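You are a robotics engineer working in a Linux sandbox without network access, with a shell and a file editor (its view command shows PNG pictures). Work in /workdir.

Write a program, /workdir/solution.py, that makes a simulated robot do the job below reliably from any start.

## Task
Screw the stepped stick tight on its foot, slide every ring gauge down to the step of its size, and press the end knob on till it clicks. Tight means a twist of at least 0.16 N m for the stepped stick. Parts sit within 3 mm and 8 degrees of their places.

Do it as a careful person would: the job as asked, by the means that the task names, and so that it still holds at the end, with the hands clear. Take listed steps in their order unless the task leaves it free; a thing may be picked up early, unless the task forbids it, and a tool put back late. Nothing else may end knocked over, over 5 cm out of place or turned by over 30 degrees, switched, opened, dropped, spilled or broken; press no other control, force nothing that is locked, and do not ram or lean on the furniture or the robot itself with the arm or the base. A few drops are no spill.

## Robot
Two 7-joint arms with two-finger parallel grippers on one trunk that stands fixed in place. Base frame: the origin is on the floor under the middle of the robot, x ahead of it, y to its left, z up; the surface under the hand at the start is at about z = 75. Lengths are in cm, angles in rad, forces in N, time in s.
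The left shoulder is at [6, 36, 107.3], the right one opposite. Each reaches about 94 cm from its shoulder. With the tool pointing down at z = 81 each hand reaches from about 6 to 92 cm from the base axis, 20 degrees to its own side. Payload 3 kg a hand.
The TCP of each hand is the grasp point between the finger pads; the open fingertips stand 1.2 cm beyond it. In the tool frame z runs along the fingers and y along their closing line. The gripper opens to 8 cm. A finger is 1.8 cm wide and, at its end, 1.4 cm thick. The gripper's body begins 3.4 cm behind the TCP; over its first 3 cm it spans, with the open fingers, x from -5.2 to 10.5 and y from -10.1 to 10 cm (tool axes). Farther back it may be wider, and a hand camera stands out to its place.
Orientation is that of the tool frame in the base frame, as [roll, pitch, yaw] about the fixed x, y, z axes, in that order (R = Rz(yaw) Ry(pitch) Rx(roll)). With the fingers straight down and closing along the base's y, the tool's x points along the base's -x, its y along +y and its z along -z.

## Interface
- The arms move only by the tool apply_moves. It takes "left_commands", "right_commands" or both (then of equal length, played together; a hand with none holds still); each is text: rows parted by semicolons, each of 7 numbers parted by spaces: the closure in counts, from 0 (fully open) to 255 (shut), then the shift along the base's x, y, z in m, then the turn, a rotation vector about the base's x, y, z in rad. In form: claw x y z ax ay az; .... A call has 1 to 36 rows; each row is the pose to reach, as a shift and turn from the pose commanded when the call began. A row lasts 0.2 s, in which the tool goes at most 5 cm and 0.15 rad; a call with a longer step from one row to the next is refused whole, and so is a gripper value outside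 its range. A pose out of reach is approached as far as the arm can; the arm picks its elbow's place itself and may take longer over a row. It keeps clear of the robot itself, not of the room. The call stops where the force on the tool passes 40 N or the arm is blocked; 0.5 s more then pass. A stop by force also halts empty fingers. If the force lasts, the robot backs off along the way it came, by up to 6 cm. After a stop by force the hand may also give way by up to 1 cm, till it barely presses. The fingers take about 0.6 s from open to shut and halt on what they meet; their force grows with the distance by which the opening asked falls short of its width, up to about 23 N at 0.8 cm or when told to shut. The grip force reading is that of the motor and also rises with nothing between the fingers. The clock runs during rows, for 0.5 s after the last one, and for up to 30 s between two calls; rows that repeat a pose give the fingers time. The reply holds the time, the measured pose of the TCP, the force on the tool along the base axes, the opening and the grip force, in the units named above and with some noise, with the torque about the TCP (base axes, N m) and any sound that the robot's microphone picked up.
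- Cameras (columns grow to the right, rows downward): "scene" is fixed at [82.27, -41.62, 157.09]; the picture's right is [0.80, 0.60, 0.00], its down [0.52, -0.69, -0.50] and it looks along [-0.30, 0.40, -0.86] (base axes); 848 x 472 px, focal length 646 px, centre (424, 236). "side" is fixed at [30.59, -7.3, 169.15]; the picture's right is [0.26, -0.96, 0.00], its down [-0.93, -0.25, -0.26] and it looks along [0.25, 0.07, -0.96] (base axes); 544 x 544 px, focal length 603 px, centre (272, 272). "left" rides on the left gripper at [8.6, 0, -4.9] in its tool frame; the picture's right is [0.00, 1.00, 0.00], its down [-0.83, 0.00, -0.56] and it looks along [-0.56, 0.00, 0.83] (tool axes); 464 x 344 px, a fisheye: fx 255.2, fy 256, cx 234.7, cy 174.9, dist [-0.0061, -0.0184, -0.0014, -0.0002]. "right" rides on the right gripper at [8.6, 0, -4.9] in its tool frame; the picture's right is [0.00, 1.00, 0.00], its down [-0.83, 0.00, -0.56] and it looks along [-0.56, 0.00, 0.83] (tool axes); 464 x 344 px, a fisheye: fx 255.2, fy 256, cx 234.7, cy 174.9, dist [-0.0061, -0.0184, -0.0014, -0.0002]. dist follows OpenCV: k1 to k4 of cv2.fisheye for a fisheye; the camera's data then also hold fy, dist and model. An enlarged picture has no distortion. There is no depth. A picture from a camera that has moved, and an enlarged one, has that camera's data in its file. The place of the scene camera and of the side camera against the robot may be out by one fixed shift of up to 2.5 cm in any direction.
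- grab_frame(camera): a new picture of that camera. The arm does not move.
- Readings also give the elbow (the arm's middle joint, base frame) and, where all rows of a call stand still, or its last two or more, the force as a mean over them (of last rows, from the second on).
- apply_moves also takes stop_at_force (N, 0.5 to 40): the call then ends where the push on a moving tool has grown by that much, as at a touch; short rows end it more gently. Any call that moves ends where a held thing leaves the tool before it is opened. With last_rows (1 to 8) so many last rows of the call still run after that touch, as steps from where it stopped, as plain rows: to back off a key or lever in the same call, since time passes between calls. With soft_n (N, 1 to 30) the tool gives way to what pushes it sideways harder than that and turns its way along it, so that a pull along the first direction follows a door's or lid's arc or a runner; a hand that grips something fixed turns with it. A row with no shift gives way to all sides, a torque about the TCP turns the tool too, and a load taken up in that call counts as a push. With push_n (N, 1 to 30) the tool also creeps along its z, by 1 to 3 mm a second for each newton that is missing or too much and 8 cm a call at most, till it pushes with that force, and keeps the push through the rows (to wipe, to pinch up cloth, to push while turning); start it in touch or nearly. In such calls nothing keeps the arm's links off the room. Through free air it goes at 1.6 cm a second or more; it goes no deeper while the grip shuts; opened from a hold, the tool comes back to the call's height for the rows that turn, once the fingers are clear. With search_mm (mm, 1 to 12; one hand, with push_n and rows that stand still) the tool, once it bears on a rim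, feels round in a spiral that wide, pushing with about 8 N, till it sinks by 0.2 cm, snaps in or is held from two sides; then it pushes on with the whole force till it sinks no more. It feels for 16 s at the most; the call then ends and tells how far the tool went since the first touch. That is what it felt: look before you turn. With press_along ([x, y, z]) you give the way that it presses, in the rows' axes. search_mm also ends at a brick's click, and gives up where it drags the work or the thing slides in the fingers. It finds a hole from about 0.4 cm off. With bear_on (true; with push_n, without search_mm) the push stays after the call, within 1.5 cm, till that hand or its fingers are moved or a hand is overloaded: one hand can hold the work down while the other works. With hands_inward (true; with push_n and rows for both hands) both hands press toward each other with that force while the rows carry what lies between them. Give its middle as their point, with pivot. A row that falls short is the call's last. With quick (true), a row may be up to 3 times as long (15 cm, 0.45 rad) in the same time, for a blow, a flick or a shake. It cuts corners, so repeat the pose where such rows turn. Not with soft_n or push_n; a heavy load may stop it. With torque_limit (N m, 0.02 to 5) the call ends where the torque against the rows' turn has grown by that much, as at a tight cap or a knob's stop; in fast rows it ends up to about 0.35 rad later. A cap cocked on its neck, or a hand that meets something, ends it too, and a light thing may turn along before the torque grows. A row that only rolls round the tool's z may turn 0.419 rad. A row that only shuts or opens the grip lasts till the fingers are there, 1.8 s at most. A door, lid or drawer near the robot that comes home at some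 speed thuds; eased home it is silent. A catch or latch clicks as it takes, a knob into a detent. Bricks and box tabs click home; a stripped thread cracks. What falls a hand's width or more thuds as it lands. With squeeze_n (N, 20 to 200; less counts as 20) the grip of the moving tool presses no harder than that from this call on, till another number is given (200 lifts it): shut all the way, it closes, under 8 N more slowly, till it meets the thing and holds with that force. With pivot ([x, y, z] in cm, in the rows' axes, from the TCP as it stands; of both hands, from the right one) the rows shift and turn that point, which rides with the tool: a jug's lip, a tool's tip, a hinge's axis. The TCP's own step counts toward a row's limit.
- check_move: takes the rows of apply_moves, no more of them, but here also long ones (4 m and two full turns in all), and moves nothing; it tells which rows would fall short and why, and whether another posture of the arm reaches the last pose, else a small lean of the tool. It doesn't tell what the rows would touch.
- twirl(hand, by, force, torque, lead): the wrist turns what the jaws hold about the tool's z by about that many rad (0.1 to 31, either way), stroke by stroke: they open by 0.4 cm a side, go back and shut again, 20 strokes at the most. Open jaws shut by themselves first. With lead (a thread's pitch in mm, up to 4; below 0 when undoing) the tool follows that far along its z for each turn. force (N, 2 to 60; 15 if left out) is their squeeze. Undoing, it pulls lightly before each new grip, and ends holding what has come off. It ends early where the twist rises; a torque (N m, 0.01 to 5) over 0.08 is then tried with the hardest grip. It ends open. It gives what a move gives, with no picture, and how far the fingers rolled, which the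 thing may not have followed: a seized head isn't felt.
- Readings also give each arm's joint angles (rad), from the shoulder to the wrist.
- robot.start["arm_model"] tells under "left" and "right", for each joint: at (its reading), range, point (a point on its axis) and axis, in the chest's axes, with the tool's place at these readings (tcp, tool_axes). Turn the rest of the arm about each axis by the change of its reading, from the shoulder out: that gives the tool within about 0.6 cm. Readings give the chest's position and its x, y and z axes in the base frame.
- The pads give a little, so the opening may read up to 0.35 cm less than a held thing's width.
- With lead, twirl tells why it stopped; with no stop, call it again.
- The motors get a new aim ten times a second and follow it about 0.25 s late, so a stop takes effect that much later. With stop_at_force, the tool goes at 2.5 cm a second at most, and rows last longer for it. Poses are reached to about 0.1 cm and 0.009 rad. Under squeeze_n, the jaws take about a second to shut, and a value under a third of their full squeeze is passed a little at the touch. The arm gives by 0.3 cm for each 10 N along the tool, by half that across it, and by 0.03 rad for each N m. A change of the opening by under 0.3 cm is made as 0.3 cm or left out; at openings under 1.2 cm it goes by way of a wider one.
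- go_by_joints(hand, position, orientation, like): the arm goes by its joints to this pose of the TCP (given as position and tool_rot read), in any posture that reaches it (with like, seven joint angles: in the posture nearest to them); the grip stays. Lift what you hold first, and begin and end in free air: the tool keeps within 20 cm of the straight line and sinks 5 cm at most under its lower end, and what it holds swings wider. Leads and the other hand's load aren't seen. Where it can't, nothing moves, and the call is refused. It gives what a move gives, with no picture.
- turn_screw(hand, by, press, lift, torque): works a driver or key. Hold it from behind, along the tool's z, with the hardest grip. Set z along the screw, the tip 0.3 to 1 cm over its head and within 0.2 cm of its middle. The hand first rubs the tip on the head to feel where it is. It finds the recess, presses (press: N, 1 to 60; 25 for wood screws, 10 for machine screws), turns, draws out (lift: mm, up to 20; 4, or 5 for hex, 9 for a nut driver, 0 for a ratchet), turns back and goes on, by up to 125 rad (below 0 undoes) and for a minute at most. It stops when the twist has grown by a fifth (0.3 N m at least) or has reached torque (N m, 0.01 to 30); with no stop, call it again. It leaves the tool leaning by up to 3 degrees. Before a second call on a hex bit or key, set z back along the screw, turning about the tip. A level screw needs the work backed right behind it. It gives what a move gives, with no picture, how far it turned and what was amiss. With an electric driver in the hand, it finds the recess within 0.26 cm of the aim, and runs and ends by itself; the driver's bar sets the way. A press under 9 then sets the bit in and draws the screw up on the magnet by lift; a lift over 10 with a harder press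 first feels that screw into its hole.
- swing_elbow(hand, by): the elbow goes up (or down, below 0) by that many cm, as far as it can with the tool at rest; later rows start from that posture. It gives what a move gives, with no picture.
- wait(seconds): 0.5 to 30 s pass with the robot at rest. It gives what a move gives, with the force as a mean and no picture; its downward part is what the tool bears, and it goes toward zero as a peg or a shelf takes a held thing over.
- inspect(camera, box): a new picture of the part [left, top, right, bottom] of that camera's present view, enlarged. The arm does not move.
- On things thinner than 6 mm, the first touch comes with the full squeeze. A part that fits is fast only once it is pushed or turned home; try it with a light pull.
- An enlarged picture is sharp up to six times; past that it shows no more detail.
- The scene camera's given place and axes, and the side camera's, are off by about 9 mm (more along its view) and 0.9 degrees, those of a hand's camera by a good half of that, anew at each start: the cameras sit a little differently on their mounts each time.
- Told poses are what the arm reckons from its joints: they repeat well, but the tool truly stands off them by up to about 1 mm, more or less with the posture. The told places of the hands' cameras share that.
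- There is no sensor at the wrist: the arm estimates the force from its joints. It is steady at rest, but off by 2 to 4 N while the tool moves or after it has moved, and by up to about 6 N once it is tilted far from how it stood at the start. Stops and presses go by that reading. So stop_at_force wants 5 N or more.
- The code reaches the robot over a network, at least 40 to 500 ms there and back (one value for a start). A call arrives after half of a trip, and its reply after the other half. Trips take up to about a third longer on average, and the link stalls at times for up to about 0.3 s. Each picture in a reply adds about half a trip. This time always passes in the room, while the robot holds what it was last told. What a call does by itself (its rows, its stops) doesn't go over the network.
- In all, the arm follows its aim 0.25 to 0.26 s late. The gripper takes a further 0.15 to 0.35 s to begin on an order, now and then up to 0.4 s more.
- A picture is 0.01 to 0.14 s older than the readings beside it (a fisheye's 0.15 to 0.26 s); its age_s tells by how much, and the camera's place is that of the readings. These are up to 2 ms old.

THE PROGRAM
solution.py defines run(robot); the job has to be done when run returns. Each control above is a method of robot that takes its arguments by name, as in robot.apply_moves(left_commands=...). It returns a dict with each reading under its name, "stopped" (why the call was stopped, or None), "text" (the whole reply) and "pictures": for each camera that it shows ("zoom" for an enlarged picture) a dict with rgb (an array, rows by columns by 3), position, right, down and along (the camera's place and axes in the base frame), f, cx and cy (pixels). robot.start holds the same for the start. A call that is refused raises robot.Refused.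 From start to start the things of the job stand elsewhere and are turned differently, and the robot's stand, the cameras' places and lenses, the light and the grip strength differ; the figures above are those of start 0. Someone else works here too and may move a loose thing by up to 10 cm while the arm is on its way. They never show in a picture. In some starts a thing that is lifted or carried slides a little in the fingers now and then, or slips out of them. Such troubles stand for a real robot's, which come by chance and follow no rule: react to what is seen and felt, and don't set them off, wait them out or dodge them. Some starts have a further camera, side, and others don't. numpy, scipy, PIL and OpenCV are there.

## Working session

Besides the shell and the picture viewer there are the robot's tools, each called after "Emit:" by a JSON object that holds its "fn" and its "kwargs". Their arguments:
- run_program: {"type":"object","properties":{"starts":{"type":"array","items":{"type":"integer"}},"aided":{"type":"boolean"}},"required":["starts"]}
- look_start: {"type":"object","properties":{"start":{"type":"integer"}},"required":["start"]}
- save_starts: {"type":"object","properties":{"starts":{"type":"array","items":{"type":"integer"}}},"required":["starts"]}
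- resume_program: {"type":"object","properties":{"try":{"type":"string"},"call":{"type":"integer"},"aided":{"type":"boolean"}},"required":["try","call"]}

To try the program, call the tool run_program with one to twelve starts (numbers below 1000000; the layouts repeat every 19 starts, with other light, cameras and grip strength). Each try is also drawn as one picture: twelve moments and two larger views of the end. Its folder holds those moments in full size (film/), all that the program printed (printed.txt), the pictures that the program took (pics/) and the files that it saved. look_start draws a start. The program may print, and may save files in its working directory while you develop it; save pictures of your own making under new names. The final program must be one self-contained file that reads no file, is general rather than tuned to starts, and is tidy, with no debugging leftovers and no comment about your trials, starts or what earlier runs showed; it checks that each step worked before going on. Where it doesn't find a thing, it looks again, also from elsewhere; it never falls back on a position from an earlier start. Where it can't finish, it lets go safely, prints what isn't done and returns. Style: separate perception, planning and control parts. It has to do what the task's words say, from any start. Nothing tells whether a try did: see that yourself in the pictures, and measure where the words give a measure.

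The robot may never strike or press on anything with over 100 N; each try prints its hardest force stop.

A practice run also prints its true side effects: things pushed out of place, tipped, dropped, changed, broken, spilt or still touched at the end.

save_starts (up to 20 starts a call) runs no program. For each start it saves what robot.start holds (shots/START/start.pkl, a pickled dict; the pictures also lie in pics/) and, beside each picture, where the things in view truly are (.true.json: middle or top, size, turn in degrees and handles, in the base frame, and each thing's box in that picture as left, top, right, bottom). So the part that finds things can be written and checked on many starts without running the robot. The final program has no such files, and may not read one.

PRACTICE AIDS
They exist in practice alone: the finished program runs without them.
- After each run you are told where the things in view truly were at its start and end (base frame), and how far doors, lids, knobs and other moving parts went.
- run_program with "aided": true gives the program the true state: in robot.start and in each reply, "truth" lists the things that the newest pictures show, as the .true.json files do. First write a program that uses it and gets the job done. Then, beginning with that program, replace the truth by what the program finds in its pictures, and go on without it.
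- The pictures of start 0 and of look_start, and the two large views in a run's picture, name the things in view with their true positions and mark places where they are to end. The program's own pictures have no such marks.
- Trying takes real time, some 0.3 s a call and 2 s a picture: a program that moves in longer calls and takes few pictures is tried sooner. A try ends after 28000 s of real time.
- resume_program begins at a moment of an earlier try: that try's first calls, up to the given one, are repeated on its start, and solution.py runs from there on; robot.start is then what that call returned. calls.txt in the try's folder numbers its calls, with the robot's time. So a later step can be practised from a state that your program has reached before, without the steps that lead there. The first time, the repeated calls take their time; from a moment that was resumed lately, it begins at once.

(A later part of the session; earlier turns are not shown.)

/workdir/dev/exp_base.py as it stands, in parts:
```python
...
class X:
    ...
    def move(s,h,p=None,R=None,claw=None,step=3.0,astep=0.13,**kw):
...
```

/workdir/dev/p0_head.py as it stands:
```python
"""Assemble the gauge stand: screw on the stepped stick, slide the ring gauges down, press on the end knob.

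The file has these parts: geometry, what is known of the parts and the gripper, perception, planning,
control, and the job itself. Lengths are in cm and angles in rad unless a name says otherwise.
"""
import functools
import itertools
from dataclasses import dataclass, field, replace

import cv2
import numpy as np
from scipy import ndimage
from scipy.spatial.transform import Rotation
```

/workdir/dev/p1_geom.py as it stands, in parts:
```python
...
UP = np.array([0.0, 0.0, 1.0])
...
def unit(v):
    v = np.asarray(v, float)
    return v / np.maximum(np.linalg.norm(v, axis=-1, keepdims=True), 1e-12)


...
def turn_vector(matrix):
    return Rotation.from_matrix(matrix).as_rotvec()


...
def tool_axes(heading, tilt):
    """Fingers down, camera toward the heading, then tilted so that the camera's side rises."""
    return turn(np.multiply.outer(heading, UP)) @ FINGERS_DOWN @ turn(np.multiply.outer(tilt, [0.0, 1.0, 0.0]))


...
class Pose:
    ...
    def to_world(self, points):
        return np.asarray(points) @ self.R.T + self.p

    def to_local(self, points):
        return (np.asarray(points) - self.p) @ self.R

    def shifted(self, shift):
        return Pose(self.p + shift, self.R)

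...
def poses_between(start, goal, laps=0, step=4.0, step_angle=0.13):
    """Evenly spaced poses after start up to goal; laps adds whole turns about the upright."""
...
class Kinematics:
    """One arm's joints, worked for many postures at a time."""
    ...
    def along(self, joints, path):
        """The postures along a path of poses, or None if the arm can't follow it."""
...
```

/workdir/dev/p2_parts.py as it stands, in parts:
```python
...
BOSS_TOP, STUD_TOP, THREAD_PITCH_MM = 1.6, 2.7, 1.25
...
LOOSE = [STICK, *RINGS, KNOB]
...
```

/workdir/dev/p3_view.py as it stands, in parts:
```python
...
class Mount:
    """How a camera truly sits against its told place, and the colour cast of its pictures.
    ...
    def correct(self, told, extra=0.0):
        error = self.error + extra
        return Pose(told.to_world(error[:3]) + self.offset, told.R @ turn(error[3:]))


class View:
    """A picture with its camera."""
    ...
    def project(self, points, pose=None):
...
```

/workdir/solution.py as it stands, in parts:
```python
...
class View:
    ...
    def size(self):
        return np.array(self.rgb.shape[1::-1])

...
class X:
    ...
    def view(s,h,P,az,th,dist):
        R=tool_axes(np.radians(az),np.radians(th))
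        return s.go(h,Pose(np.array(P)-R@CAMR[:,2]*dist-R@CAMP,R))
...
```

```bash
cd /workdir/dev && cat exp2.py e12.py; cat /workdir/all.txt | head -60
```

```text
import pickle,time
CAMP=np.array([8.6,0,-4.9]); CAMR=np.array([[0,1,0],[-0.8261,0,-0.5635],[-0.5635,0,0.8261]]).T
class X:
    def __init__(s, robot):
        s.r = robot; s.st = dict(robot.start); print(list(s.st)) if 'arm_model' not in s.st else 0; s.claw={'left':0,'right':0}; s.log=[]
        s.first=pickle.load(open('/workdir/shots/0/start.pkl','rb')); s.st.setdefault('arm_model',s.first['arm_model'])
        for h in s.claw: s.claw[h]=255 if s.st[h+'_grasp_force']>5 else int(round(255*(1-s.st[h+'_width']/8)))
        s.K={h:Kinematics(s.st['arm_model'][h],s.st['chest position'],s.st['chest axes']) for h in('left','right')}
    def upd(s, r):
        if 't' in r: s.st.update(r)
        if r.get('stopped'): print('STOP',r['stopped'])
        if 't' in r:
            ex=[l for l in r['text'].split('\n') if not l.startswith(('t:','left_','right_','chest','left joints','right joints'))]
            if ex: print('  TXT',ex)
        return r
    def pose(s,h):
        return Pose(np.array(s.st[h+'_position']), Rotation.from_euler('xyz', s.st[h+'_tool_rot']).as_matrix())
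    def q(s,h): return np.array(s.st[h+'_joint angles'])
    def rows(s,h,rows,**kw):
        txt=';'.join('%d %.5f %.5f %.5f %.5f %.5f %.5f'%(c,*(np.array(d)/100),*a) for c,d,a in rows)
        return s.upd(s.r.apply_moves(**{h+'_commands':txt},**kw))
    def follow(s,h,path,**kw):
        path=list(path)
        while path:
            o=s.pose(h); rows=[]
            while path and len(rows)<35:
                a=turn_vector(path[0].R@o.R.T)
                if np.linalg.norm(a)>2.8: break
                rows.append((s.claw[h],path.pop(0).p-o.p,a))
            r=s.rows(h,rows+rows[-1:],**kw)
            if r['stopped']: break
        return r
    def go(s,h,goal,step=4.,**kw):
        for laps in (0,1,-1):
            path=poses_between(s.pose(h),goal,laps,step)
            Q=s.K[h].along(s.q(h),path)
            if Q is not None:
                r=s.follow(h,path,**kw)
                if np.abs(Q[-1]-s.q(h)).max()>0.15 and not r['stopped']: print('   q pred',Q[-1].round(2),'got',s.q(h))
                return r
        raise RuntimeError('NO PATH %s'%goal.p)
    def shift(s,h,d,**kw): return s.go(h,s.pose(h).shifted(np.array(d,float)),**kw)
    def grip(s,h,w,**kw):
        s.claw[h]=int(round(255*(1-w/8)))
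        return s.rows(h,[(s.claw[h],[0,0,0],[0,0,0])]*2,**kw)
    def show(s,h,tag=''):
        st=s.st
        print(tag,'t',st['t'],st[h+'_position'],st[h+'_tool_rot'],'F',st[h+'_force'],'T',st[h+'_wrist_torque'],'w',st[h+'_width'],st[h+'_grasp_force'])
    def keep(s,tag,cam,p):
        p=dict(p); p['tag']=tag; p['cam']=cam
        p['st']={k:v for k,v in s.st.items() if k not in('pictures','text','arm_model')}
        s.log.append(p); return p
    def grab(s,cam,tag=''):
        return s.keep(tag,cam,s.r.grab_frame(camera=cam)['pictures'][cam])
    def zoom(s,cam,box,tag=''):
        H,W=s.first['pictures'][cam]['rgb'].shape[:2]; box=np.clip(box,0,[W,H,W,H])
        return s.keep(tag,cam,s.r.inspect(camera=cam,box=[int(round(b)) for b in box])['pictures']['zoom'])
    def save(s): pickle.dump(s.log,open('log.pkl','wb'))
    def look(s,h,P,rad,tag):
        c=dict(s.first['pictures'][h])
        if h in s.K:
            o=s.pose(h); R=o.R@CAMR
            c.update(position=o.to_world(CAMP),right=R[:,0],down=R[:,1],along=R[:,2])
        u=proj(c,P); k=max(39,rad/np.linalg.norm(P-c['position'])*c['f'])
        return s.zoom(h,[u[0]-k,u[1]-k,u[0]+k,u[1]+k],tag)
    def view(s,h,P,az,th,dist):
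        R=tool_axes(np.radians(az),np.radians(th))
        return s.go(h,Pose(np.array(P)-R@CAMR[:,2]*dist-R@CAMP,R))
def TP(p,az,th): return Pose(np.array(p,float),tool_axes(np.radians(az),np.radians(th)))
def proj(p,P):
    d=np.asarray(P,float)-p['position']
    x,y,z=d@p['right'],d@p['down'],d@p['along']
    if p.get('model')=='fisheye':
        r=np.hypot(x,y)+1e-9; th=np.arctan2(r,z); k=p['dist']
        td=th*(1+k[0]*th**2+k[1]*th**4+k[2]*th**6+k[3]*th**8)
        return np.stack([p['cx']+p['f']*td*x/r, p['cy']+p['fy']*td*y/r],-1)
    return np.stack([p['cx']+p['f']*x/z,p['cy']+p['f']*y/z],-1)
def stickshape():
    pr=[(0,1.62),(0.08,1.7),(1.72,1.7),(1.8,1.62),(1.8,1.165)]
    for k in range(7): r=1.165-0.1*k; pr+=[(3.3+k*1.6,r),(3.4+k*1.6,r-0.1)]
    return Shape('stick',pr+[(13.0,.35),(13.8,.35),(13.9,.25)])
ST=stickshape()
MM={'left':Mount(),'right':Mount()}
MM['left'].error=np.array([-0.317,-0.107,-0.524,0.002,-0.004,-0.003]); MM['right'].error=np.array([-0.505,-0.164,0.439,-0.007,-0.005,0.003])
FT={'left':np.array([65.59,-3.55,75]),'right':np.array([65.52,-3.38,75])}
def rest(x,h,tag=''):
    x.upd(x.r.wait(seconds=0.5)); x.show(h,tag)

def truth(x,*names):
    for t in x.st['truth']:
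        if any(n in t['name'] for n in names): print('   ',t)
def run(robot):
    x=X(robot); h='left'; F=np.array([65.53,-3.53,75]); B=F+UP*1.6
    def sh(tag):
        st=x.st; x.upd(x.r.inspect(camera='scene',box=[330,200,530,400])) if 0 else x.look(h,B+UP*1,3.5,tag)
        print(tag,st[h+'_position'],st[h+'_tool_rot'][2],'F',st[h+'_force'],'T',st[h+'_wrist_torque'][2],st[h+'_width'],'|',(x.st['stopped'] or '')[:20],[l for l in st['text'].split('\n') if 'heard' in l],[t['yaw'] for t in x.st['truth'] if 'stepped' in t['name']])
    def upd(r):
        if 't' in r: x.st.update(r)
        if 'truth' in r: x.st['truth']=r['truth']
        return r
    x.upd=upd
    def zoom(cam,box,tag=''):
        H,W=344,464; box=np.clip(box,0,[W,H,W,H]); return x.keep(tag,cam,upd(x.r.inspect(camera=cam,box=[int(round(b)) for b in box]))['pictures']['zoom'])
    x.zoom=zoom
    def P(az,z,roll=8):
        a=np.radians(az); R=turn(level(a)*np.radians(roll))@tool_axes(a,np.radians(40))
        down=R@np.array([-np.sin(0.7),0,np.cos(0.7)])
        return Pose(F+UP*(z-0.65)-0.65*down-0.25*level(a),R)
    def Q(az,z):
        a=np.radians(az); R=tool_axes(a,np.radians(73))
        return Pose(F+UP*z-0.5*level(a),R)
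    try:
        x.grip(h,5); x.go(h,P(30,18)); x.go(h,P(10,18)); x.go(h,P(10,7),step=1)
        x.go(h,P(10,3.5),step=0.3,stop_at_force=6); sh('down')
        for s in range(2):
            x.grip(h,0); sh('held')
            for k in range(1,4):
                x.follow(h,[P(10-12*(k-1)-j,3.5) for j in (4,8,12)]); sh('turn')
            x.grip(h,5); x.go(h,P(10,3.5)); 
        x.go(h,P(10,18),step=2); x.go(h,Q(10,18).shifted(-level(0.17)*5)); x.go(h,Q(10,7).shifted(-level(0.17)*5)); x.go(h,Q(10,7),step=0.5,stop_at_force=6); sh('in')
        x.go(h,Q(10,3.9),step=0.2,stop_at_force=6); sh('down'); z=x.pose(h).p[2]-75; z=z+0.15 if z>4 else z
        for s in range(2):
            x.go(h,Q(10,z)); x.grip(h,0); sh('held')
            for k in range(1,3):
                x.follow(h,[Q(10-12*(k-1)-j,z) for j in (4,8,12)]); sh('turn')
            x.grip(h,5)
    finally: x.save()
== 0 [66.15, 12.83, 102.3] [56.74, -40.39, 101.08] [-0.01, -0.01, 107.31] ['scene', 'right', 'left', 'side'] [ 82.27 -41.62 157.09] 646.0 (472, 848, 3) (344, 464, 3) 255.2
    blue ring gauge [50.5, -13.8, 75.4] [3.0, 3.0, 0.9] -95.0 0 [75.0, 75.9]
    orange ring gauge [49.8, 3.5, 75.4] [2.8, 2.8, 0.9] -21.0 0 [75.0, 75.9]
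    green ring gauge [73.9, -21.5, 75.4] [2.6, 2.6, 0.9] -85.0 0 [75.0, 75.9]
    purple ring gauge [59.6, 3.8, 75.4] [2.4, 2.4, 0.9] -52.0 0 [75.0, 75.9]
    yellow ring gauge [74.7, -12.7, 75.4] [2.2, 2.2, 0.9] 111.0 0 [75.0, 75.9]
    red ring gauge [67.7, 1.1, 76.0] [2.0, 2.0, 0.9] -16.0 46 [74.8, 77.2]
    teal ring gauge [57.2, -5.3, 75.4] [1.8, 1.8, 0.9] 13.0 0 [75.0, 75.9]
    stepped stick [67.3, 21.9, 76.6] [3.4, 3.4, 13.9] 115.0 91 [74.2, 79.1]
    end knob [72.0, 8.5, 75.9] [1.9, 1.9, 1.9] 79.0 0 [75.0, 76.9]
    stick board [60.7, 15.8, 76.0] [8.0, 14.0, 2.0] -90.0 0 [75.0, 77.0]
    crucible [64.6, 33.3, 76.8] [6.3, 4.8, 3.7] -80.0 0 [75.0, 78.7]
    gauge board [63.5, -20.5, 75.8] [16.0, 16.0, 1.6] -90.0 0 [75.0, 76.6]
    gauge leaflet [87.9, -4.7, 88.3] [42.0, 19.3, 26.5] -89.0 0 [75.0, 101.5]
    crucible carriage [55.0, 33.0, 75.9] [4.8, 4.8, 1.8] -93.0 0 [75.0, 76.8]
    plaster flask [64.5, 42.0, 78.3] [5.5, 5.0, 5.0] -90.0 1 [75.8, 80.9]
    flask chock [64.5, 42.0, 76.2] [4.4, 5.2, 2.4] -90.0 0 [75.0, 77.4]
== 1 [57.11, 26.38, 102.0] [48.55, -21.61, 105.57] [-0.01, 0.0, 107.3] ['scene', 'right', 'left', 'side'] [ 72.5   66.79 133.54] 572.8 (472, 848, 3) (344, 464, 3) 255.2
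    blue ring gauge [69.0, 5.2, 76.4] [3.0, 3.0, 0.9] -167.0 6 [75.8, 77.0]
    orange ring gauge [49.8, 16.7, 75.4] [2.8, 2.8, 0.9] -151.0 0 [75.0, 75.9]
    green ring gauge [76.4, 19.1, 75.4] [2.6, 2.6, 0.9] -10.0 0 [75.0, 75.9]
    purple ring gauge [76.3, -9.0, 75.4] [2.4, 2.4, 0.9] -153.0 0 [75.0, 75.9]
    yellow ring gauge [79.6, -19.8, 75.4] [2.2, 2.2, 0.9] -141.0 0 [75.0, 75.9]
    red ring gauge [77.4, 13.6, 75.4] [2.0, 2.0, 0.9] 155.0 0 [75.0, 75.9]
    teal ring gauge [65.2, -25.5, 75.4] [1.8, 1.8, 0.9] -172.0 0 [75.0, 75.9]
    stepped stick [62.1, 12.2, 76.2] [3.4, 3.4, 13.9] -85.0 96 [73.5, 78.9]
    end knob [50.2, 29.9, 75.9] [1.9, 1.9, 1.9] 27.0 0 [75.0, 76.9]
    stick board [63.5, 23.5, 76.0] [8.0, 14.0, 2.0] -90.0 0 [75.0, 77.0]
    crucible carriage [55.0, 43.0, 75.9] [4.8, 4.8, 1.8] -93.0 0 [75.0, 76.8]
    crucible [64.6, 43.3, 76.8] [6.3, 4.8, 3.7] -80.0 0 [75.0, 78.7]
    gauge board [63.5, -10.5, 75.8] [16.0, 16.0, 1.6] -90.0 0 [75.0, 76.6]
    plaster flask [64.5, 52.0, 78.3] [5.5, 5.0, 5.0] -90.0 1 [75.8, 80.9]
    flask cradle [55.0, 51.5, 76.3] [4.8, 5.2, 2.7] -86.0 0 [75.0, 77.7]
    flask chock [64.5, 52.0, 76.2] [4.4, 5.2, 2.4] -90.0 0 [75.0, 77.4]
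== 2 [60.4, 12.04, 103.11] [59.93, -31.05, 109.14] [-0.0, -0.0, 107.29] ['scene', 'right', 'left', 'side'] [ 19.22  77.29 161.39] 648.4 (472, 848, 3) (344, 464, 3) 255.2
    blue ring gauge [48.9, 3.9, 75.4] [3.0, 3.0, 0.9] -106.0 0 [75.0, 75.9]
    orange ring gauge [63.9, -21.1, 76.4] [2.8, 2.8, 0.9] 163.0 0 [76.0, 76.9]
    green ring gauge [58.3, -31.8, 75.4] [2.6, 2.6, 0.9] -121.0 0 [75.0, 75.9]
    purple ring gauge [70.2, -12.3, 75.4] [2.4, 2.4, 0.9] 136.0 0 [75.0, 75.9]
    yellow ring gauge [70.7, -19.9, 75.4] [2.2, 2.2, 0.9] 144.0 0 [75.0, 75.9]
    red ring gauge [38.9, -13.5, 75.4] [2.0, 2.0, 0.9] -41.0 0 [75.0, 75.9]
    teal ring gauge [69.7, 7.3, 75.4] [1.8, 1.8, 0.9] 27.0 0 [75.0, 75.9]
    stepped stick [72.0, 3.5, 76.2] [3.4, 3.4, 13.9] 97.0 96 [73.6, 78.8]
    end knob [65.9, 3.7, 75.9] [1.9, 1.9, 1.9] -160.0 0 [75.0, 76.9]
    stick board [58.5, 13.5, 76.0] [8.0, 14.0, 2.0] -90.0 0 [75.0, 77.0]
    crucible [59.6, 33.3, 76.8] [6.3, 4.8, 3.7] -80.0 0 [75.0, 78.7]
    gauge leaflet [87.0, 0.6, 88.3] [42.0, 19.3, 26.5] -89.0 0 [75.0, 101.5]
    crucible carriage [50.0, 33.0, 75.9] [4.8, 4.8, 1.8] -93.0 0 [75.0, 76.8]
    gauge board [57.3, -17.3, 75.8] [16.0, 16.0, 1.6] -80.0 0 [75.0, 76.6]
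    plaster flask [59.5, 42.0, 78.3] [5.5, 5.0, 5.0] -90.0 1 [75.8, 80.9]
    flask chock [59.5, 42.0, 76.2] [4.4, 5.2, 2.4] -90.0 0 [75.0, 77.4]
== 3 [55.53, 19.5, 109.69] [47.41, -22.72, 109.21] [-0.0, -0.02, 107.3] ['scene', 'right', 'left', 'side'] [ 78.84 -36.77 160.29] 580.0 (472, 848, 3) (344, 464, 3) 255.2
    blue ring gauge [65.6, 1.0, 76.0] [3.0, 3.0, 0.9] -89.0 21 [75.0, 76.9]
    orange ring gauge [50.6, 6.8, 75.4] [2.8, 2.8, 0.9] 139.0 0 [75.0, 75.9]
    green ring gauge [74.0, -10.3, 75.4] [2.6, 2.6, 0.9] 50.0 0 [75.0, 75.9]
    purple ring gauge [70.8, -23.0, 75.4] [2.4, 2.4, 0.9] -9.0 0 [75.0, 75.9]
    yellow ring gauge [45.8, -22.4, 75.4] [2.2, 2.2, 0.9] -166.0 0 [75.0, 75.9]
    red ring gauge [62.3, -14.6, 76.4] [2.0, 2.0, 0.9] -27.0 0 [76.0, 76.9]
    teal ring gauge [44.6, -4.5, 75.4] [1.8, 1.8, 0.9] -148.0 0 [75.0, 75.9]
    stepped stick [69.2, 14.0, 76.7] [3.4, 3.4, 13.9] -29.0 101 [73.5, 79.9]
```

```bash
cd /workdir/dev && cat sheet.py; python3 - <<'E'
import sys
sys.path.insert(0,'.')
from sheet import *
import cv2
ims=[cv2.imread(f'../shots/{s}/pics/000_scene.png') for s in (0,2,6,11,14,18)]
print([None if i is None else i.shape for i in ims])
import numpy as np
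ims=[cv2.resize(i,(848,472)) for i in ims]
cv2.imwrite('/workdir/tmp/a.png',np.vstack([np.hstack(ims[i:i+2]) for i in (0,2,4)]))
E
ls ../shots/0 ../shots/0/pics; python3 -c "
import json;print(json.dumps(json.load(open('../shots/0/pics/000_scene.true.json')))[:1500])"
```

```text
import pickle,sys,cv2,numpy as np
def sheet(ims,out='../tmp/a.png',cols=4,size=464):
    o=[]
    for im,t in ims:
        im=np.ascontiguousarray(im); s=size/max(im.shape[:2]); im=cv2.resize(im,None,fx=s,fy=s,interpolation=cv2.INTER_AREA if s<1 else cv2.INTER_CUBIC)
        c=np.zeros((size,size,3),np.uint8); c[:im.shape[0],:im.shape[1]]=im[:size,:size]
        cv2.putText(c,t,(4,16),0,0.5,(0,255,255),1); o.append(c)
    while len(o)%cols: o.append(o[0]*0)
    cv2.imwrite(out,np.vstack([np.hstack(o[i:i+cols]) for i in range(0,len(o),cols)]))
if __name__=='__main__':
    L=pickle.load(open(sys.argv[1]+'/log.pkl','rb'))
    idx=eval(sys.argv[2]) if len(sys.argv)>2 else range(len(L))
    sheet([(L[i]['rgb'][:,:,::-1],f"{i} {L[i]['cam']} {L[i]['tag']} f{L[i]['f']:.0f}") for i in idx if i<len(L)],cols=int(sys.argv[3]) if len(sys.argv)>3 else 4,size=int(sys.argv[4]) if len(sys.argv)>4 else 464)
[(472, 848, 3), (472, 848, 3), (472, 848, 3), (472, 848, 3), (472, 848, 3), (472, 848, 3)]
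../shots/0:
pics
start.pkl

../shots/0/pics:
000_left.json
000_left.png
000_left.true.json
000_right.json
000_right.png
000_right.true.json
000_scene.json
000_scene.png
000_scene.true.json
000_side.json
000_side.png
000_side.true.json
{"time_s": 0.0, "things": [{"name": "blue ring gauge", "centre": [50.5, -13.8, 75.4], "size": [3.0, 3.0, 0.9], "yaw": -95.0, "tilt": 0, "foot_top_z": [75.0, 75.9], "box": [347, 268, 370, 290]}, {"name": "orange ring gauge", "centre": [49.8, 3.5, 75.4], "size": [2.8, 2.8, 0.9], "yaw": -21.0, "tilt": 0, "foot_top_z": [75.0, 75.9], "box": [420, 183, 439, 202]}, {"name": "green ring gauge", "centre": [73.9, -21.5, 75.4], "size": [2.6, 2.6, 0.9], "yaw": -85.0, "tilt": 0, "foot_top_z": [75.0, 75.9], "box": [457, 417, 479, 440]}, {"name": "purple ring gauge", "centre": [59.6, 3.8, 75.4], "size": [2.4, 2.4, 0.9], "yaw": -52.0, "tilt": 0, "foot_top_z": [75.0, 75.9], "box": [477, 216, 494, 233]}, {"name": "yellow ring gauge", "centre": [74.7, -12.7, 75.4], "size": [2.2, 2.2, 0.9], "yaw": 111.0, "tilt": 0, "foot_top_z": [75.0, 75.9], "box": [503, 366, 521, 384]}, {"name": "red ring gauge", "centre": [67.7, 1.1, 76.0], "size": [2.0, 2.0, 0.9], "yaw": -16.0, "tilt": 46, "foot_top_z": [74.8, 77.2], "box": [517, 259, 532, 274]}, {"name": "teal ring gauge", "centre": [57.2, -5.3, 75.4], "size": [1.8, 1.8, 0.9], "yaw": 13.0, "tilt": 0, "foot_top_z": [75.0, 75.9], "box": [429, 254, 441, 268]}, {"name": "stepped stick", "centre": [67.3, 21.9, 76.6], "size": [3.4, 3.4, 13.9], "yaw": 115.0, "tilt": 91, "foot_top_z": [74.2, 79.1], "box": [549, 153, 646, 183]}, {"name": "end knob", "centre": [72.0, 8.5, 75.9], "size": [1.9, 1.9, 1.9], "yaw": 79.0, "tilt": 0, "foot_top_z": [75.0, 76.9], "box": [570,
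```

View /workdir/tmp/a.png

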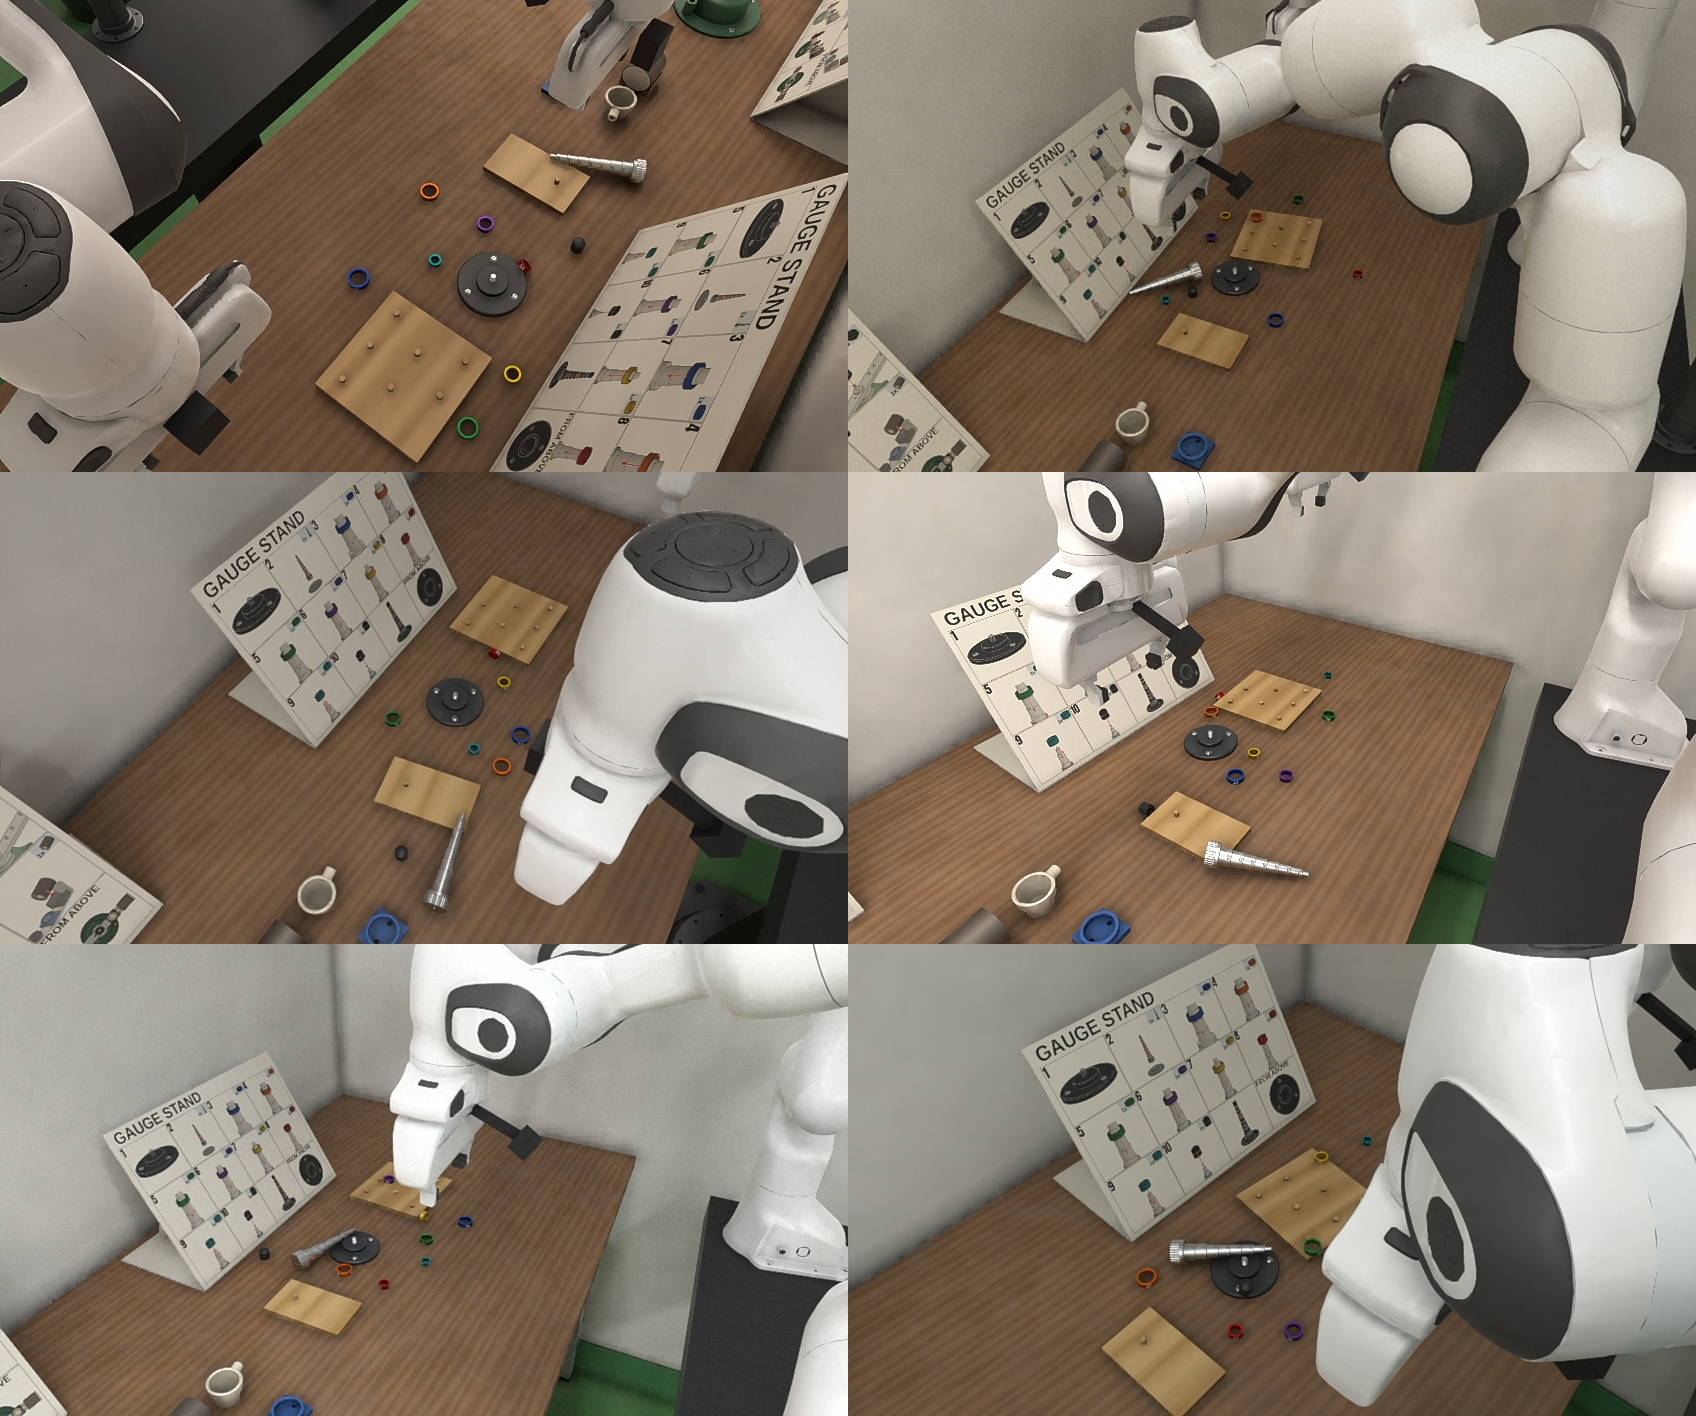

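```bash
cd /workdir/dev && cat > p8_arm.py <<'E'

# ======================================================================================================
# Control
# ======================================================================================================

class Setback(Exception):
    """A step did not come out as planned."""


class Arm:
    """One arm with its gripper and camera. Its poses are in the frame that both arms share."""

    FULL_OPENING = 8.0
    MOST_ROWS = 36
    SMALLEST_BOX = 78

    def __init__(self, robot, hand):
        start = robot.start
        self.robot, self.hand, self.readings = robot, hand, start
        self.side = 1 if hand == "left" else -1
        self.mount = Mount()
        self.kinematics = Kinematics(start["arm_model"][hand], start["chest position"], start["chest axes"])
        self.lens = View(start["pictures"][hand], self.mount)
        self.camera = Pose(self.pose.to_local(self.lens.told.p), self.pose.R.T @ self.lens.told.R)
        self.opening = self.FULL_OPENING
        self.load = None

    def reading(self, name):
        return np.array(self.readings[f"{self.hand}_{name}"], float)

    @property
    def pose(self):
        axes = Rotation.from_euler("xyz", self.reading("tool_rot")).as_matrix()
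        return Pose(self.reading("position") + self.mount.offset, axes)

    @property
    def joints(self):
        return self.reading("joint angles")

    @property
    def width(self):
        return float(self.reading("width"))

    @property
    def heard_click(self):
        return any(line.startswith("heard") and ("snap" in line or "click" in line)
                   for line in self.readings["text"].splitlines())

    def call(self, control, **arguments):
        try:
            return getattr(self.robot, control)(**arguments)
        except self.robot.Refused as refusal:
            raise Setback(f"{control} was refused: {refusal}") from None

    def rows(self, path):
        """The rows for a path, as the argument of a move."""
        now, closure = self.pose, round(255 * (1 - self.opening / self.FULL_OPENING))
        rows = [[*(pose.p - now.p) / 100, *turn_vector(pose.R @ now.R.T)] for pose in path]
        return {f"{self.hand}_commands": ";".join(f"{closure} " + " ".join(f"{v:.5f}" for v in row) for row in rows)}

    def can_follow(self, path):
        """Whether the robot itself finds that the arm reaches the poses of a path."""
        stride = -(-len(path) // self.MOST_ROWS)
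        return "fall short" not in self.call("check_move", **self.rows(path[::-1][::stride][::-1]))["text"]

    def follow(self, path, touch=None):
        """Go along a path. With a touch (N), stop at such a push; tells whether that happened."""
        options = {"stop_at_force": touch} if touch else {}
        path = list(path)
        while path:
            now = self.pose
            leg = list(itertools.takewhile(lambda pose: np.linalg.norm(turn_vector(pose.R @ now.R.T)) < 2.8,
                                           path[:self.MOST_ROWS - 1]))
            path = path[len(leg):]
            self.readings = self.call("apply_moves", **self.rows(leg + leg[-1:]), **options)
            stopped = self.readings["stopped"]
            if stopped and touch and "force" in stopped:
                return True
            if stopped:
                raise Setback(f"the {self.hand} arm was stopped: {stopped}")
            if np.linalg.norm(self.pose.p - leg[-1].p) > 1.2:
                raise Setback(f"the {self.hand} arm fell short")
        return False

    def go_straight(self, goal, step=3.0, touch=None):
        return self.follow(poses_between(self.pose, goal, step=step), touch)

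    def set_opening(self, opening):
        self.opening = opening
        self.readings = self.call("apply_moves", **self.rows([self.pose] * 2))

    def rest(self):
        self.readings = self.call("wait", seconds=0.5)

    def twirl(self, angle):
        self.readings = self.call("twirl", hand=self.hand, by=angle, force=20, torque=0.22, lead=THREAD_PITCH_MM)

    def enlarge(self, centre, half):
        half = np.clip(half, self.SMALLEST_BOX / 2, self.lens.size.min() / 2)
        centre = np.clip(centre, half, self.lens.size - half)
        box = np.clip(np.round([centre - half, centre + half]), 0, self.lens.size).astype(int)
        return View(self.call("inspect", camera=self.hand, box=box.ravel().tolist())["pictures"]["zoom"], self.mount)

    def picture_of(self, point, radius):
        """An enlarged picture of a ball of this radius about a point."""
        pose = self.pose.shifted(-self.mount.offset)
        camera = self.mount.correct(Pose(pose.to_world(self.camera.p), pose.R @ self.camera.R))
        half = self.lens.focal[0] * np.arctan2(radius, np.linalg.norm(point - camera.p))
        return self.enlarge(self.lens.project(point, camera), half)

    def pictures_of_all(self):
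        """Enlarged pictures that together cover the camera's view."""
        return [self.enlarge(self.lens.size * (across_picture, down_picture), self.lens.size[1] * 0.27)
                for across_picture in (0.2, 0.5, 0.8) for down_picture in (0.25, 0.75)]
E
cat > c1.py <<'E'

import pickle,time
def run(robot):
    LOG=[]; T={t['name']:t for t in robot.start.get('truth',[])}
    class R:
        Refused=robot.Refused; start=robot.start
        def __getattr__(s,n):
            def f(**k):
                r=getattr(robot,n)(**k)
                for t in r.get('truth',[]) or []: T.setdefault(t['name'],t)
                for cam,p in (r.get('pictures') or {}).items(): LOG.append(dict(p,cam=k.get('camera'),tag=TAG[0]))
                if r.get('stopped'): print(n,r['stopped'])
                return r
            return f
    TAG=['']; rb=R()
    arms=[Arm(rb,h) for h in('left','right')]
    def go(a,goal):
        for laps in (0,1,-1):
            path=poses_between(a.pose,goal,laps)
            if a.kinematics.along(a.joints,path) is not None and a.can_follow(path):
                a.follow(path); return True
        print('NO PATH',a.hand,goal.p); return False
    def park(a): return go(a,Pose(np.array([36,36*a.side,118.]),tool_axes(np.pi,0.)))
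    try:
        for a in arms: a.go_straight(a.pose.shifted(UP*(112-a.pose.p[2])))
        assert park(arms[1])
        for a in arms:
            a.opening=1.0
            assert go(a,Pose(np.array([58,19*a.side,114.]),tool_axes(0.,np.radians(22)))); a.rest()
            print(a.hand,'station',a.readings['t'],a.joints,a.reading('elbow'))
            TAG[0]='raw'; rb.grab_frame(camera=a.hand)
            TAG[0]='tile'; a.pictures_of_all()
            F=np.array(T['crucible']['centre'])+[0.9,-36.8,0]; F[2]=76
            for s in LOOSE:
                if s.name in T: TAG[0]=s.name; a.picture_of(np.array(T[s.name]['centre']),s.length/2+2.5)
            TAG[0]='foot'; a.picture_of(F,7)
            TAG[0]='cal'
            for az,th,dist,off in [(0,34,32,0),(0,34,18,0),(30,45,20,.25),(90,10,19,-.3),(180,0,20,0),(180,0,30,.3)]:
                R_=tool_axes(np.radians(az*a.side),np.radians(th)); C=R_@a.camera.R
                if go(a,Pose(F-unit(C[:,2]+off*C[:,0])*dist-R_@a.camera.p,R_)):
                    a.rest(); a.picture_of(F,6.5)
            a.go_straight(a.pose.shifted(UP*5)); assert park(a)
            print(a.hand,'done',a.readings['t'],a.joints,a.reading('elbow'))
    finally:
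        pickle.dump(dict(log=LOG,truth=T,start={k:v for k,v in robot.start.items()}),open('log.pkl','wb'))
E
cat p0_head.py p1_geom.py p2_parts.py p3_view.py p4_colour.py p5_fit.py p8_arm.py c1.py > ../solution.py && python3 -m py_compile ../solution.py && grep -h -i "stopped\|STOP" ../runs/01[3-8]*/printed.txt | cut -c1-220 | sort | uniq -c | head -20
```

```text
      1     x.go(h,top.shifted(UP*(end-14.3)),step=0.5,stop_at_force=8); rest(x,h,'seat %.2f'%(B[2]+end+dz)); x.look(h,B+UP*end,2.5,'seat'); truth(x,name)
      1   TXT ["stopped in row 17 (left hand): the force on the tool changed by as much as was asked; the commanded pose now lies on the row's line, as far along as the tool got"]
      1   TXT ["stopped in row 22 (left hand): the force on the tool changed by as much as was asked; the commanded pose now lies on the row's line, as far along as the tool got"]
      1   TXT ["stopped in row 5 (left hand): the force on the tool changed by as much as was asked; the commanded pose now lies on the row's line, as far along as the tool got"]
      1   TXT ['right hand out of reach, approached as far as the arm can: row 1 (row 1: the arm would meet the other arm; short by 0.4 cm and 0.0 rad)', 'stops so far: 1, the hardest at 40 N']
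      1   TXT ['right hand out of reach, approached as far as the arm can: row 2 (row 2: the arm would meet the other arm; short by 0.4 cm and 0.0 rad)', 'stops so far: 1, the hardest at 40 N']
      1   TXT ['right hand out of reach, approached as far as the arm can: row 2 (row 2: the arm would meet the other arm; short by 2.7 cm and 0.0 rad)', 'stops so far: 1, the hardest at 40 N', 'stopped in row 3 (right hand): th
      1   TXT ['stopped in row 3 (left hand): the torque grew by the amount asked; the commanded pose is now the measured one']
      1   TXT ['stops so far: 1, the hardest at 40 N']
      1 STOP stopped in row 17 (left hand): the force on the tool changed by as much as was asked; the commanded pose now lies on the row's line, as far along as the tool got
      1 STOP stopped in row 22 (left hand): the force on the tool changed by as much as was asked; the commanded pose now lies on the row's line, as far along as the tool got
      1 STOP stopped in row 3 (left hand): the torque grew by the amount asked; the commanded pose is now the measured one
      1 STOP stopped in row 3 (right hand): the force on the tool passed its limit at 40 N (the readings are from after the stop); the commanded pose is now the measured one
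      1 STOP stopped in row 5 (left hand): the force on the tool changed by as much as was asked; the commanded pose now lies on the row's line, as far along as the tool got
      1 w 0 lim 0.1 [65.52, -3.54, 82.17] 0.428 F [0.7, 0.8, 0.9] T [0.24, 0.24, 0.16] 2.1 | stopped in row 2 (le
      1 w 0 lim 0.2 [65.49, -3.56, 82.3] 0.394 F [0.6, 0.1, 3.0] T [0.17, -0.16, 0.1] 2.09 | stopped in row 5 (le
      1 w 0 lim 0.3 [65.52, -3.55, 82.23] 0.213 F [0.2, 0.2, 2.2] T [0.28, 0.08, 0.48] 2.1 | stopped in row 23 (l
      1 w 4 lim 0.1 [65.55, -3.58, 82.19] 0.422 F [0.1, -0.2, 2.8] T [0.25, 0.13, 0.15] 3.98 | stopped in row 3 (le
      1 w 4 lim 0.2 [65.54, -3.52, 82.21] 0.412 F [-0.3, -0.4, 1.6] T [0.11, 0.09, 0.53] 3.98 | stopped in row 3 (le
```

Emit:
{"fn": "run_program", "kwargs": {"starts": [0,1], "aided": true}}

```text
start 0: the program ran to its end; ended at 91 s after 100 calls; force stops 0; side effects: none; picture: runs/019_start0/film.png
truly, at the start (base frame, cm): blue ring gauge middle [50.5, -13.8, 75.4], turned -95.0 degrees; orange ring gauge middle [49.8, 3.5, 75.4], turned -21.0 degrees; green ring gauge middle [73.9, -21.5, 75.4], turned -85.0 degrees; purple ring gauge middle [59.6, 3.8, 75.4], turned -52.0 degrees; yellow ring gauge middle [74.7, -12.7, 75.4], turned 111.0 degrees; red ring gauge middle [67.7, 1.1, 76.0], turned -16.0 degrees; teal ring gauge middle [57.2, -5.3, 75.4], turned 13.0 degrees; stepped stick middle [67.3, 21.9, 76.6], turned 115.0 degrees; end knob middle [72.0, 8.5, 75.9], turned 79.0 degrees; stick board middle [60.7, 15.8, 76.0], turned -90.0 degrees; crucible middle [64.6, 33.3, 76.8], turned -80.0 degrees; gauge board middle [63.5, -20.5, 75.8], turned -90.0 degrees; gauge leaflet middle [87.9, -4.7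, 88.3], turned -89.0 degrees; crucible carriage middle [55.0, 33.0, 75.9], turned -93.0 degrees; plaster flask middle [64.5, 42.0, 78.3], turned -90.0 degrees; flask chock middle [64.5, 42.0, 76.2], turned -90.0 degrees
truly, at the end (base frame, cm): blue ring gauge middle [50.5, -13.8, 75.4], turned -95.0 degrees; orange ring gauge middle [49.8, 3.5, 75.4], turned -21.0 degrees; green ring gauge middle [73.9, -21.5, 75.4], turned -85.0 degrees; purple ring gauge middle [59.6, 3.8, 75.4], turned -52.0 degrees; yellow ring gauge middle [74.7, -12.7, 75.4], turned 111.0 degrees; red ring gauge middle [67.7, 1.1, 76.0], turned -16.0 degrees; teal ring gauge middle [57.2, -5.3, 75.4], turned 13.0 degrees; stepped stick middle [67.3, 21.9, 76.6], turned 115.0 degrees; end knob middle [72.0, 8.5, 75.9], turned 79.0 degrees
left station 14.4 [ 0.293 -0.218  0.045  2.248 -0.168  0.759 -2.704] [  7.   35.3 139.9]
left done 49.1 [ 0.45  -0.887 -0.309  2.505 -0.237  1.501  0.269] [-10.5   46.81 133.3 ]
right station 57.8 [ 0.668 -0.234 -0.311  2.251 -0.283  0.766 -2.616] [  7.81 -37.79 139.91]
right done 91.4 [ 0.658 -0.955 -0.438  2.499 -0.36   1.546  0.407] [ -8.78 -51.9  131.69]

start 1: the program crashed; ended at 6 s after 5 calls; force stops 0; side effects: none; picture: runs/019_start1/film.png
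truly, at the start (base frame, cm): blue ring gauge middle [69.0, 5.2, 76.4], turned -167.0 degrees; orange ring gauge middle [49.8, 16.7, 75.4], turned -151.0 degrees; green ring gauge middle [76.4, 19.1, 75.4], turned -10.0 degrees; purple ring gauge middle [76.3, -9.0, 75.4], turned -153.0 degrees; yellow ring gauge middle [79.6, -19.8, 75.4], turned -141.0 degrees; red ring gauge middle [77.4, 13.6, 75.4], turned 155.0 degrees; teal ring gauge middle [65.2, -25.5, 75.4], turned -172.0 degrees; stepped stick middle [62.1, 12.2, 76.2], turned -85.0 degrees; end knob middle [50.2, 29.9, 75.9], turned 27.0 degrees; stick board middle [63.5, 23.5, 76.0], turned -90.0 degrees; crucible carriage middle [55.0, 43.0, 75.9], turned -93.0 degrees; crucible middle [64.6, 43.3, 76.8], turned -80.0 degrees; gauge board middle [63.5, -10.5, 75.8], turned -90.0 degrees; plaster flask middle [64.5, 52.0, 78.3], turned -90.0 degrees; flask cradle middle [55.0, 51.5, 76.3], turned -86.0 degrees; flask chock middle [64.5, 52.0, 76.2], turned -90.0 degrees
truly, at the end (base frame, cm): blue ring gauge middle [69.0, 5.2, 76.4], turned -167.0 degrees; orange ring gauge middle [49.8, 16.7, 75.4], turned -151.0 degrees; green ring gauge middle [76.4, 19.1, 75.4], turned -10.0 degrees; purple ring gauge middle [76.3, -9.0, 75.4], turned -153.0 degrees; yellow ring gauge middle [79.6, -19.8, 75.4], turned -141.0 degrees; red ring gauge middle [77.4, 13.6, 75.4], turned 155.0 degrees; teal ring gauge middle [65.2, -25.5, 75.4], turned -172.0 degrees; stepped stick middle [62.1, 12.2, 76.2], turned -85.0 degrees; end knob middle [50.2, 29.9, 75.9], turned 27.0 degrees; stick board middle [63.5, 23.5, 76.0], turned -90.0 degrees; crucible middle [64.6, 43.3, 76.8], turned -80.0 degrees; crucible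 carriage middle [55.0, 43.0, 75.9], turned -93.0 degrees; plaster flask middle [64.5, 52.0, 78.3], turned -90.0 degrees; flask cradle middle [55.0, 51.5, 76.3], turned -86.0 degrees; flask chock middle [64.5, 52.0, 76.2], turned -90.0 degrees
NO PATH left [ 58.  19. 114.]
Traceback (most recent call last):
  File "solution.py", line 810, in run
    assert go(a,Pose(np.array([58,19*a.side,114.]),tool_axes(0.,np.radians(22)))); a.rest()
           ~~^^^^^^^^^^^^^^^^^^^^^^^^^^^^^^^^^^^^^^^^^^^^^^^^^^^^^^^^^^^^^^^^^^^^
AssertionError
```

```bash
ls /workdir/runs | tail -3
```

```text
018_start0
019_start0
019_start1
```

```bash
cd /workdir/dev && cat ../runs/019_start1/calls.txt | cut -c1-300; ls ../runs/019_start1; python3 sheet.py ../runs/019_start0 "list(range(0,7))+list(range(23,30))+[16,14]" 4 400
```

```text
1 1.6 s apply_moves
2 3.1 s apply_moves
3 3.3 s check_move
4 5.3 s apply_moves
5 5.5 s check_move
calls.txt
film
film.png
log.pkl
pics
printed.txt
solution.pyTraceback (most recent call last):
  File "/workdir/dev/sheet.py", line 13, in <module>
    sheet([(L[i]['rgb'][:,:,::-1],f"{i} {L[i]['cam']} {L[i]['tag']} f{L[i]['f']:.0f}") for i in idx if i<len(L)],cols=int(sys.argv[3]) if len(sys.argv)>3 else 4,size=int(sys.argv[4]) if len(sys.argv)>4 else 464)
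            ~^^^
KeyError: 0
```

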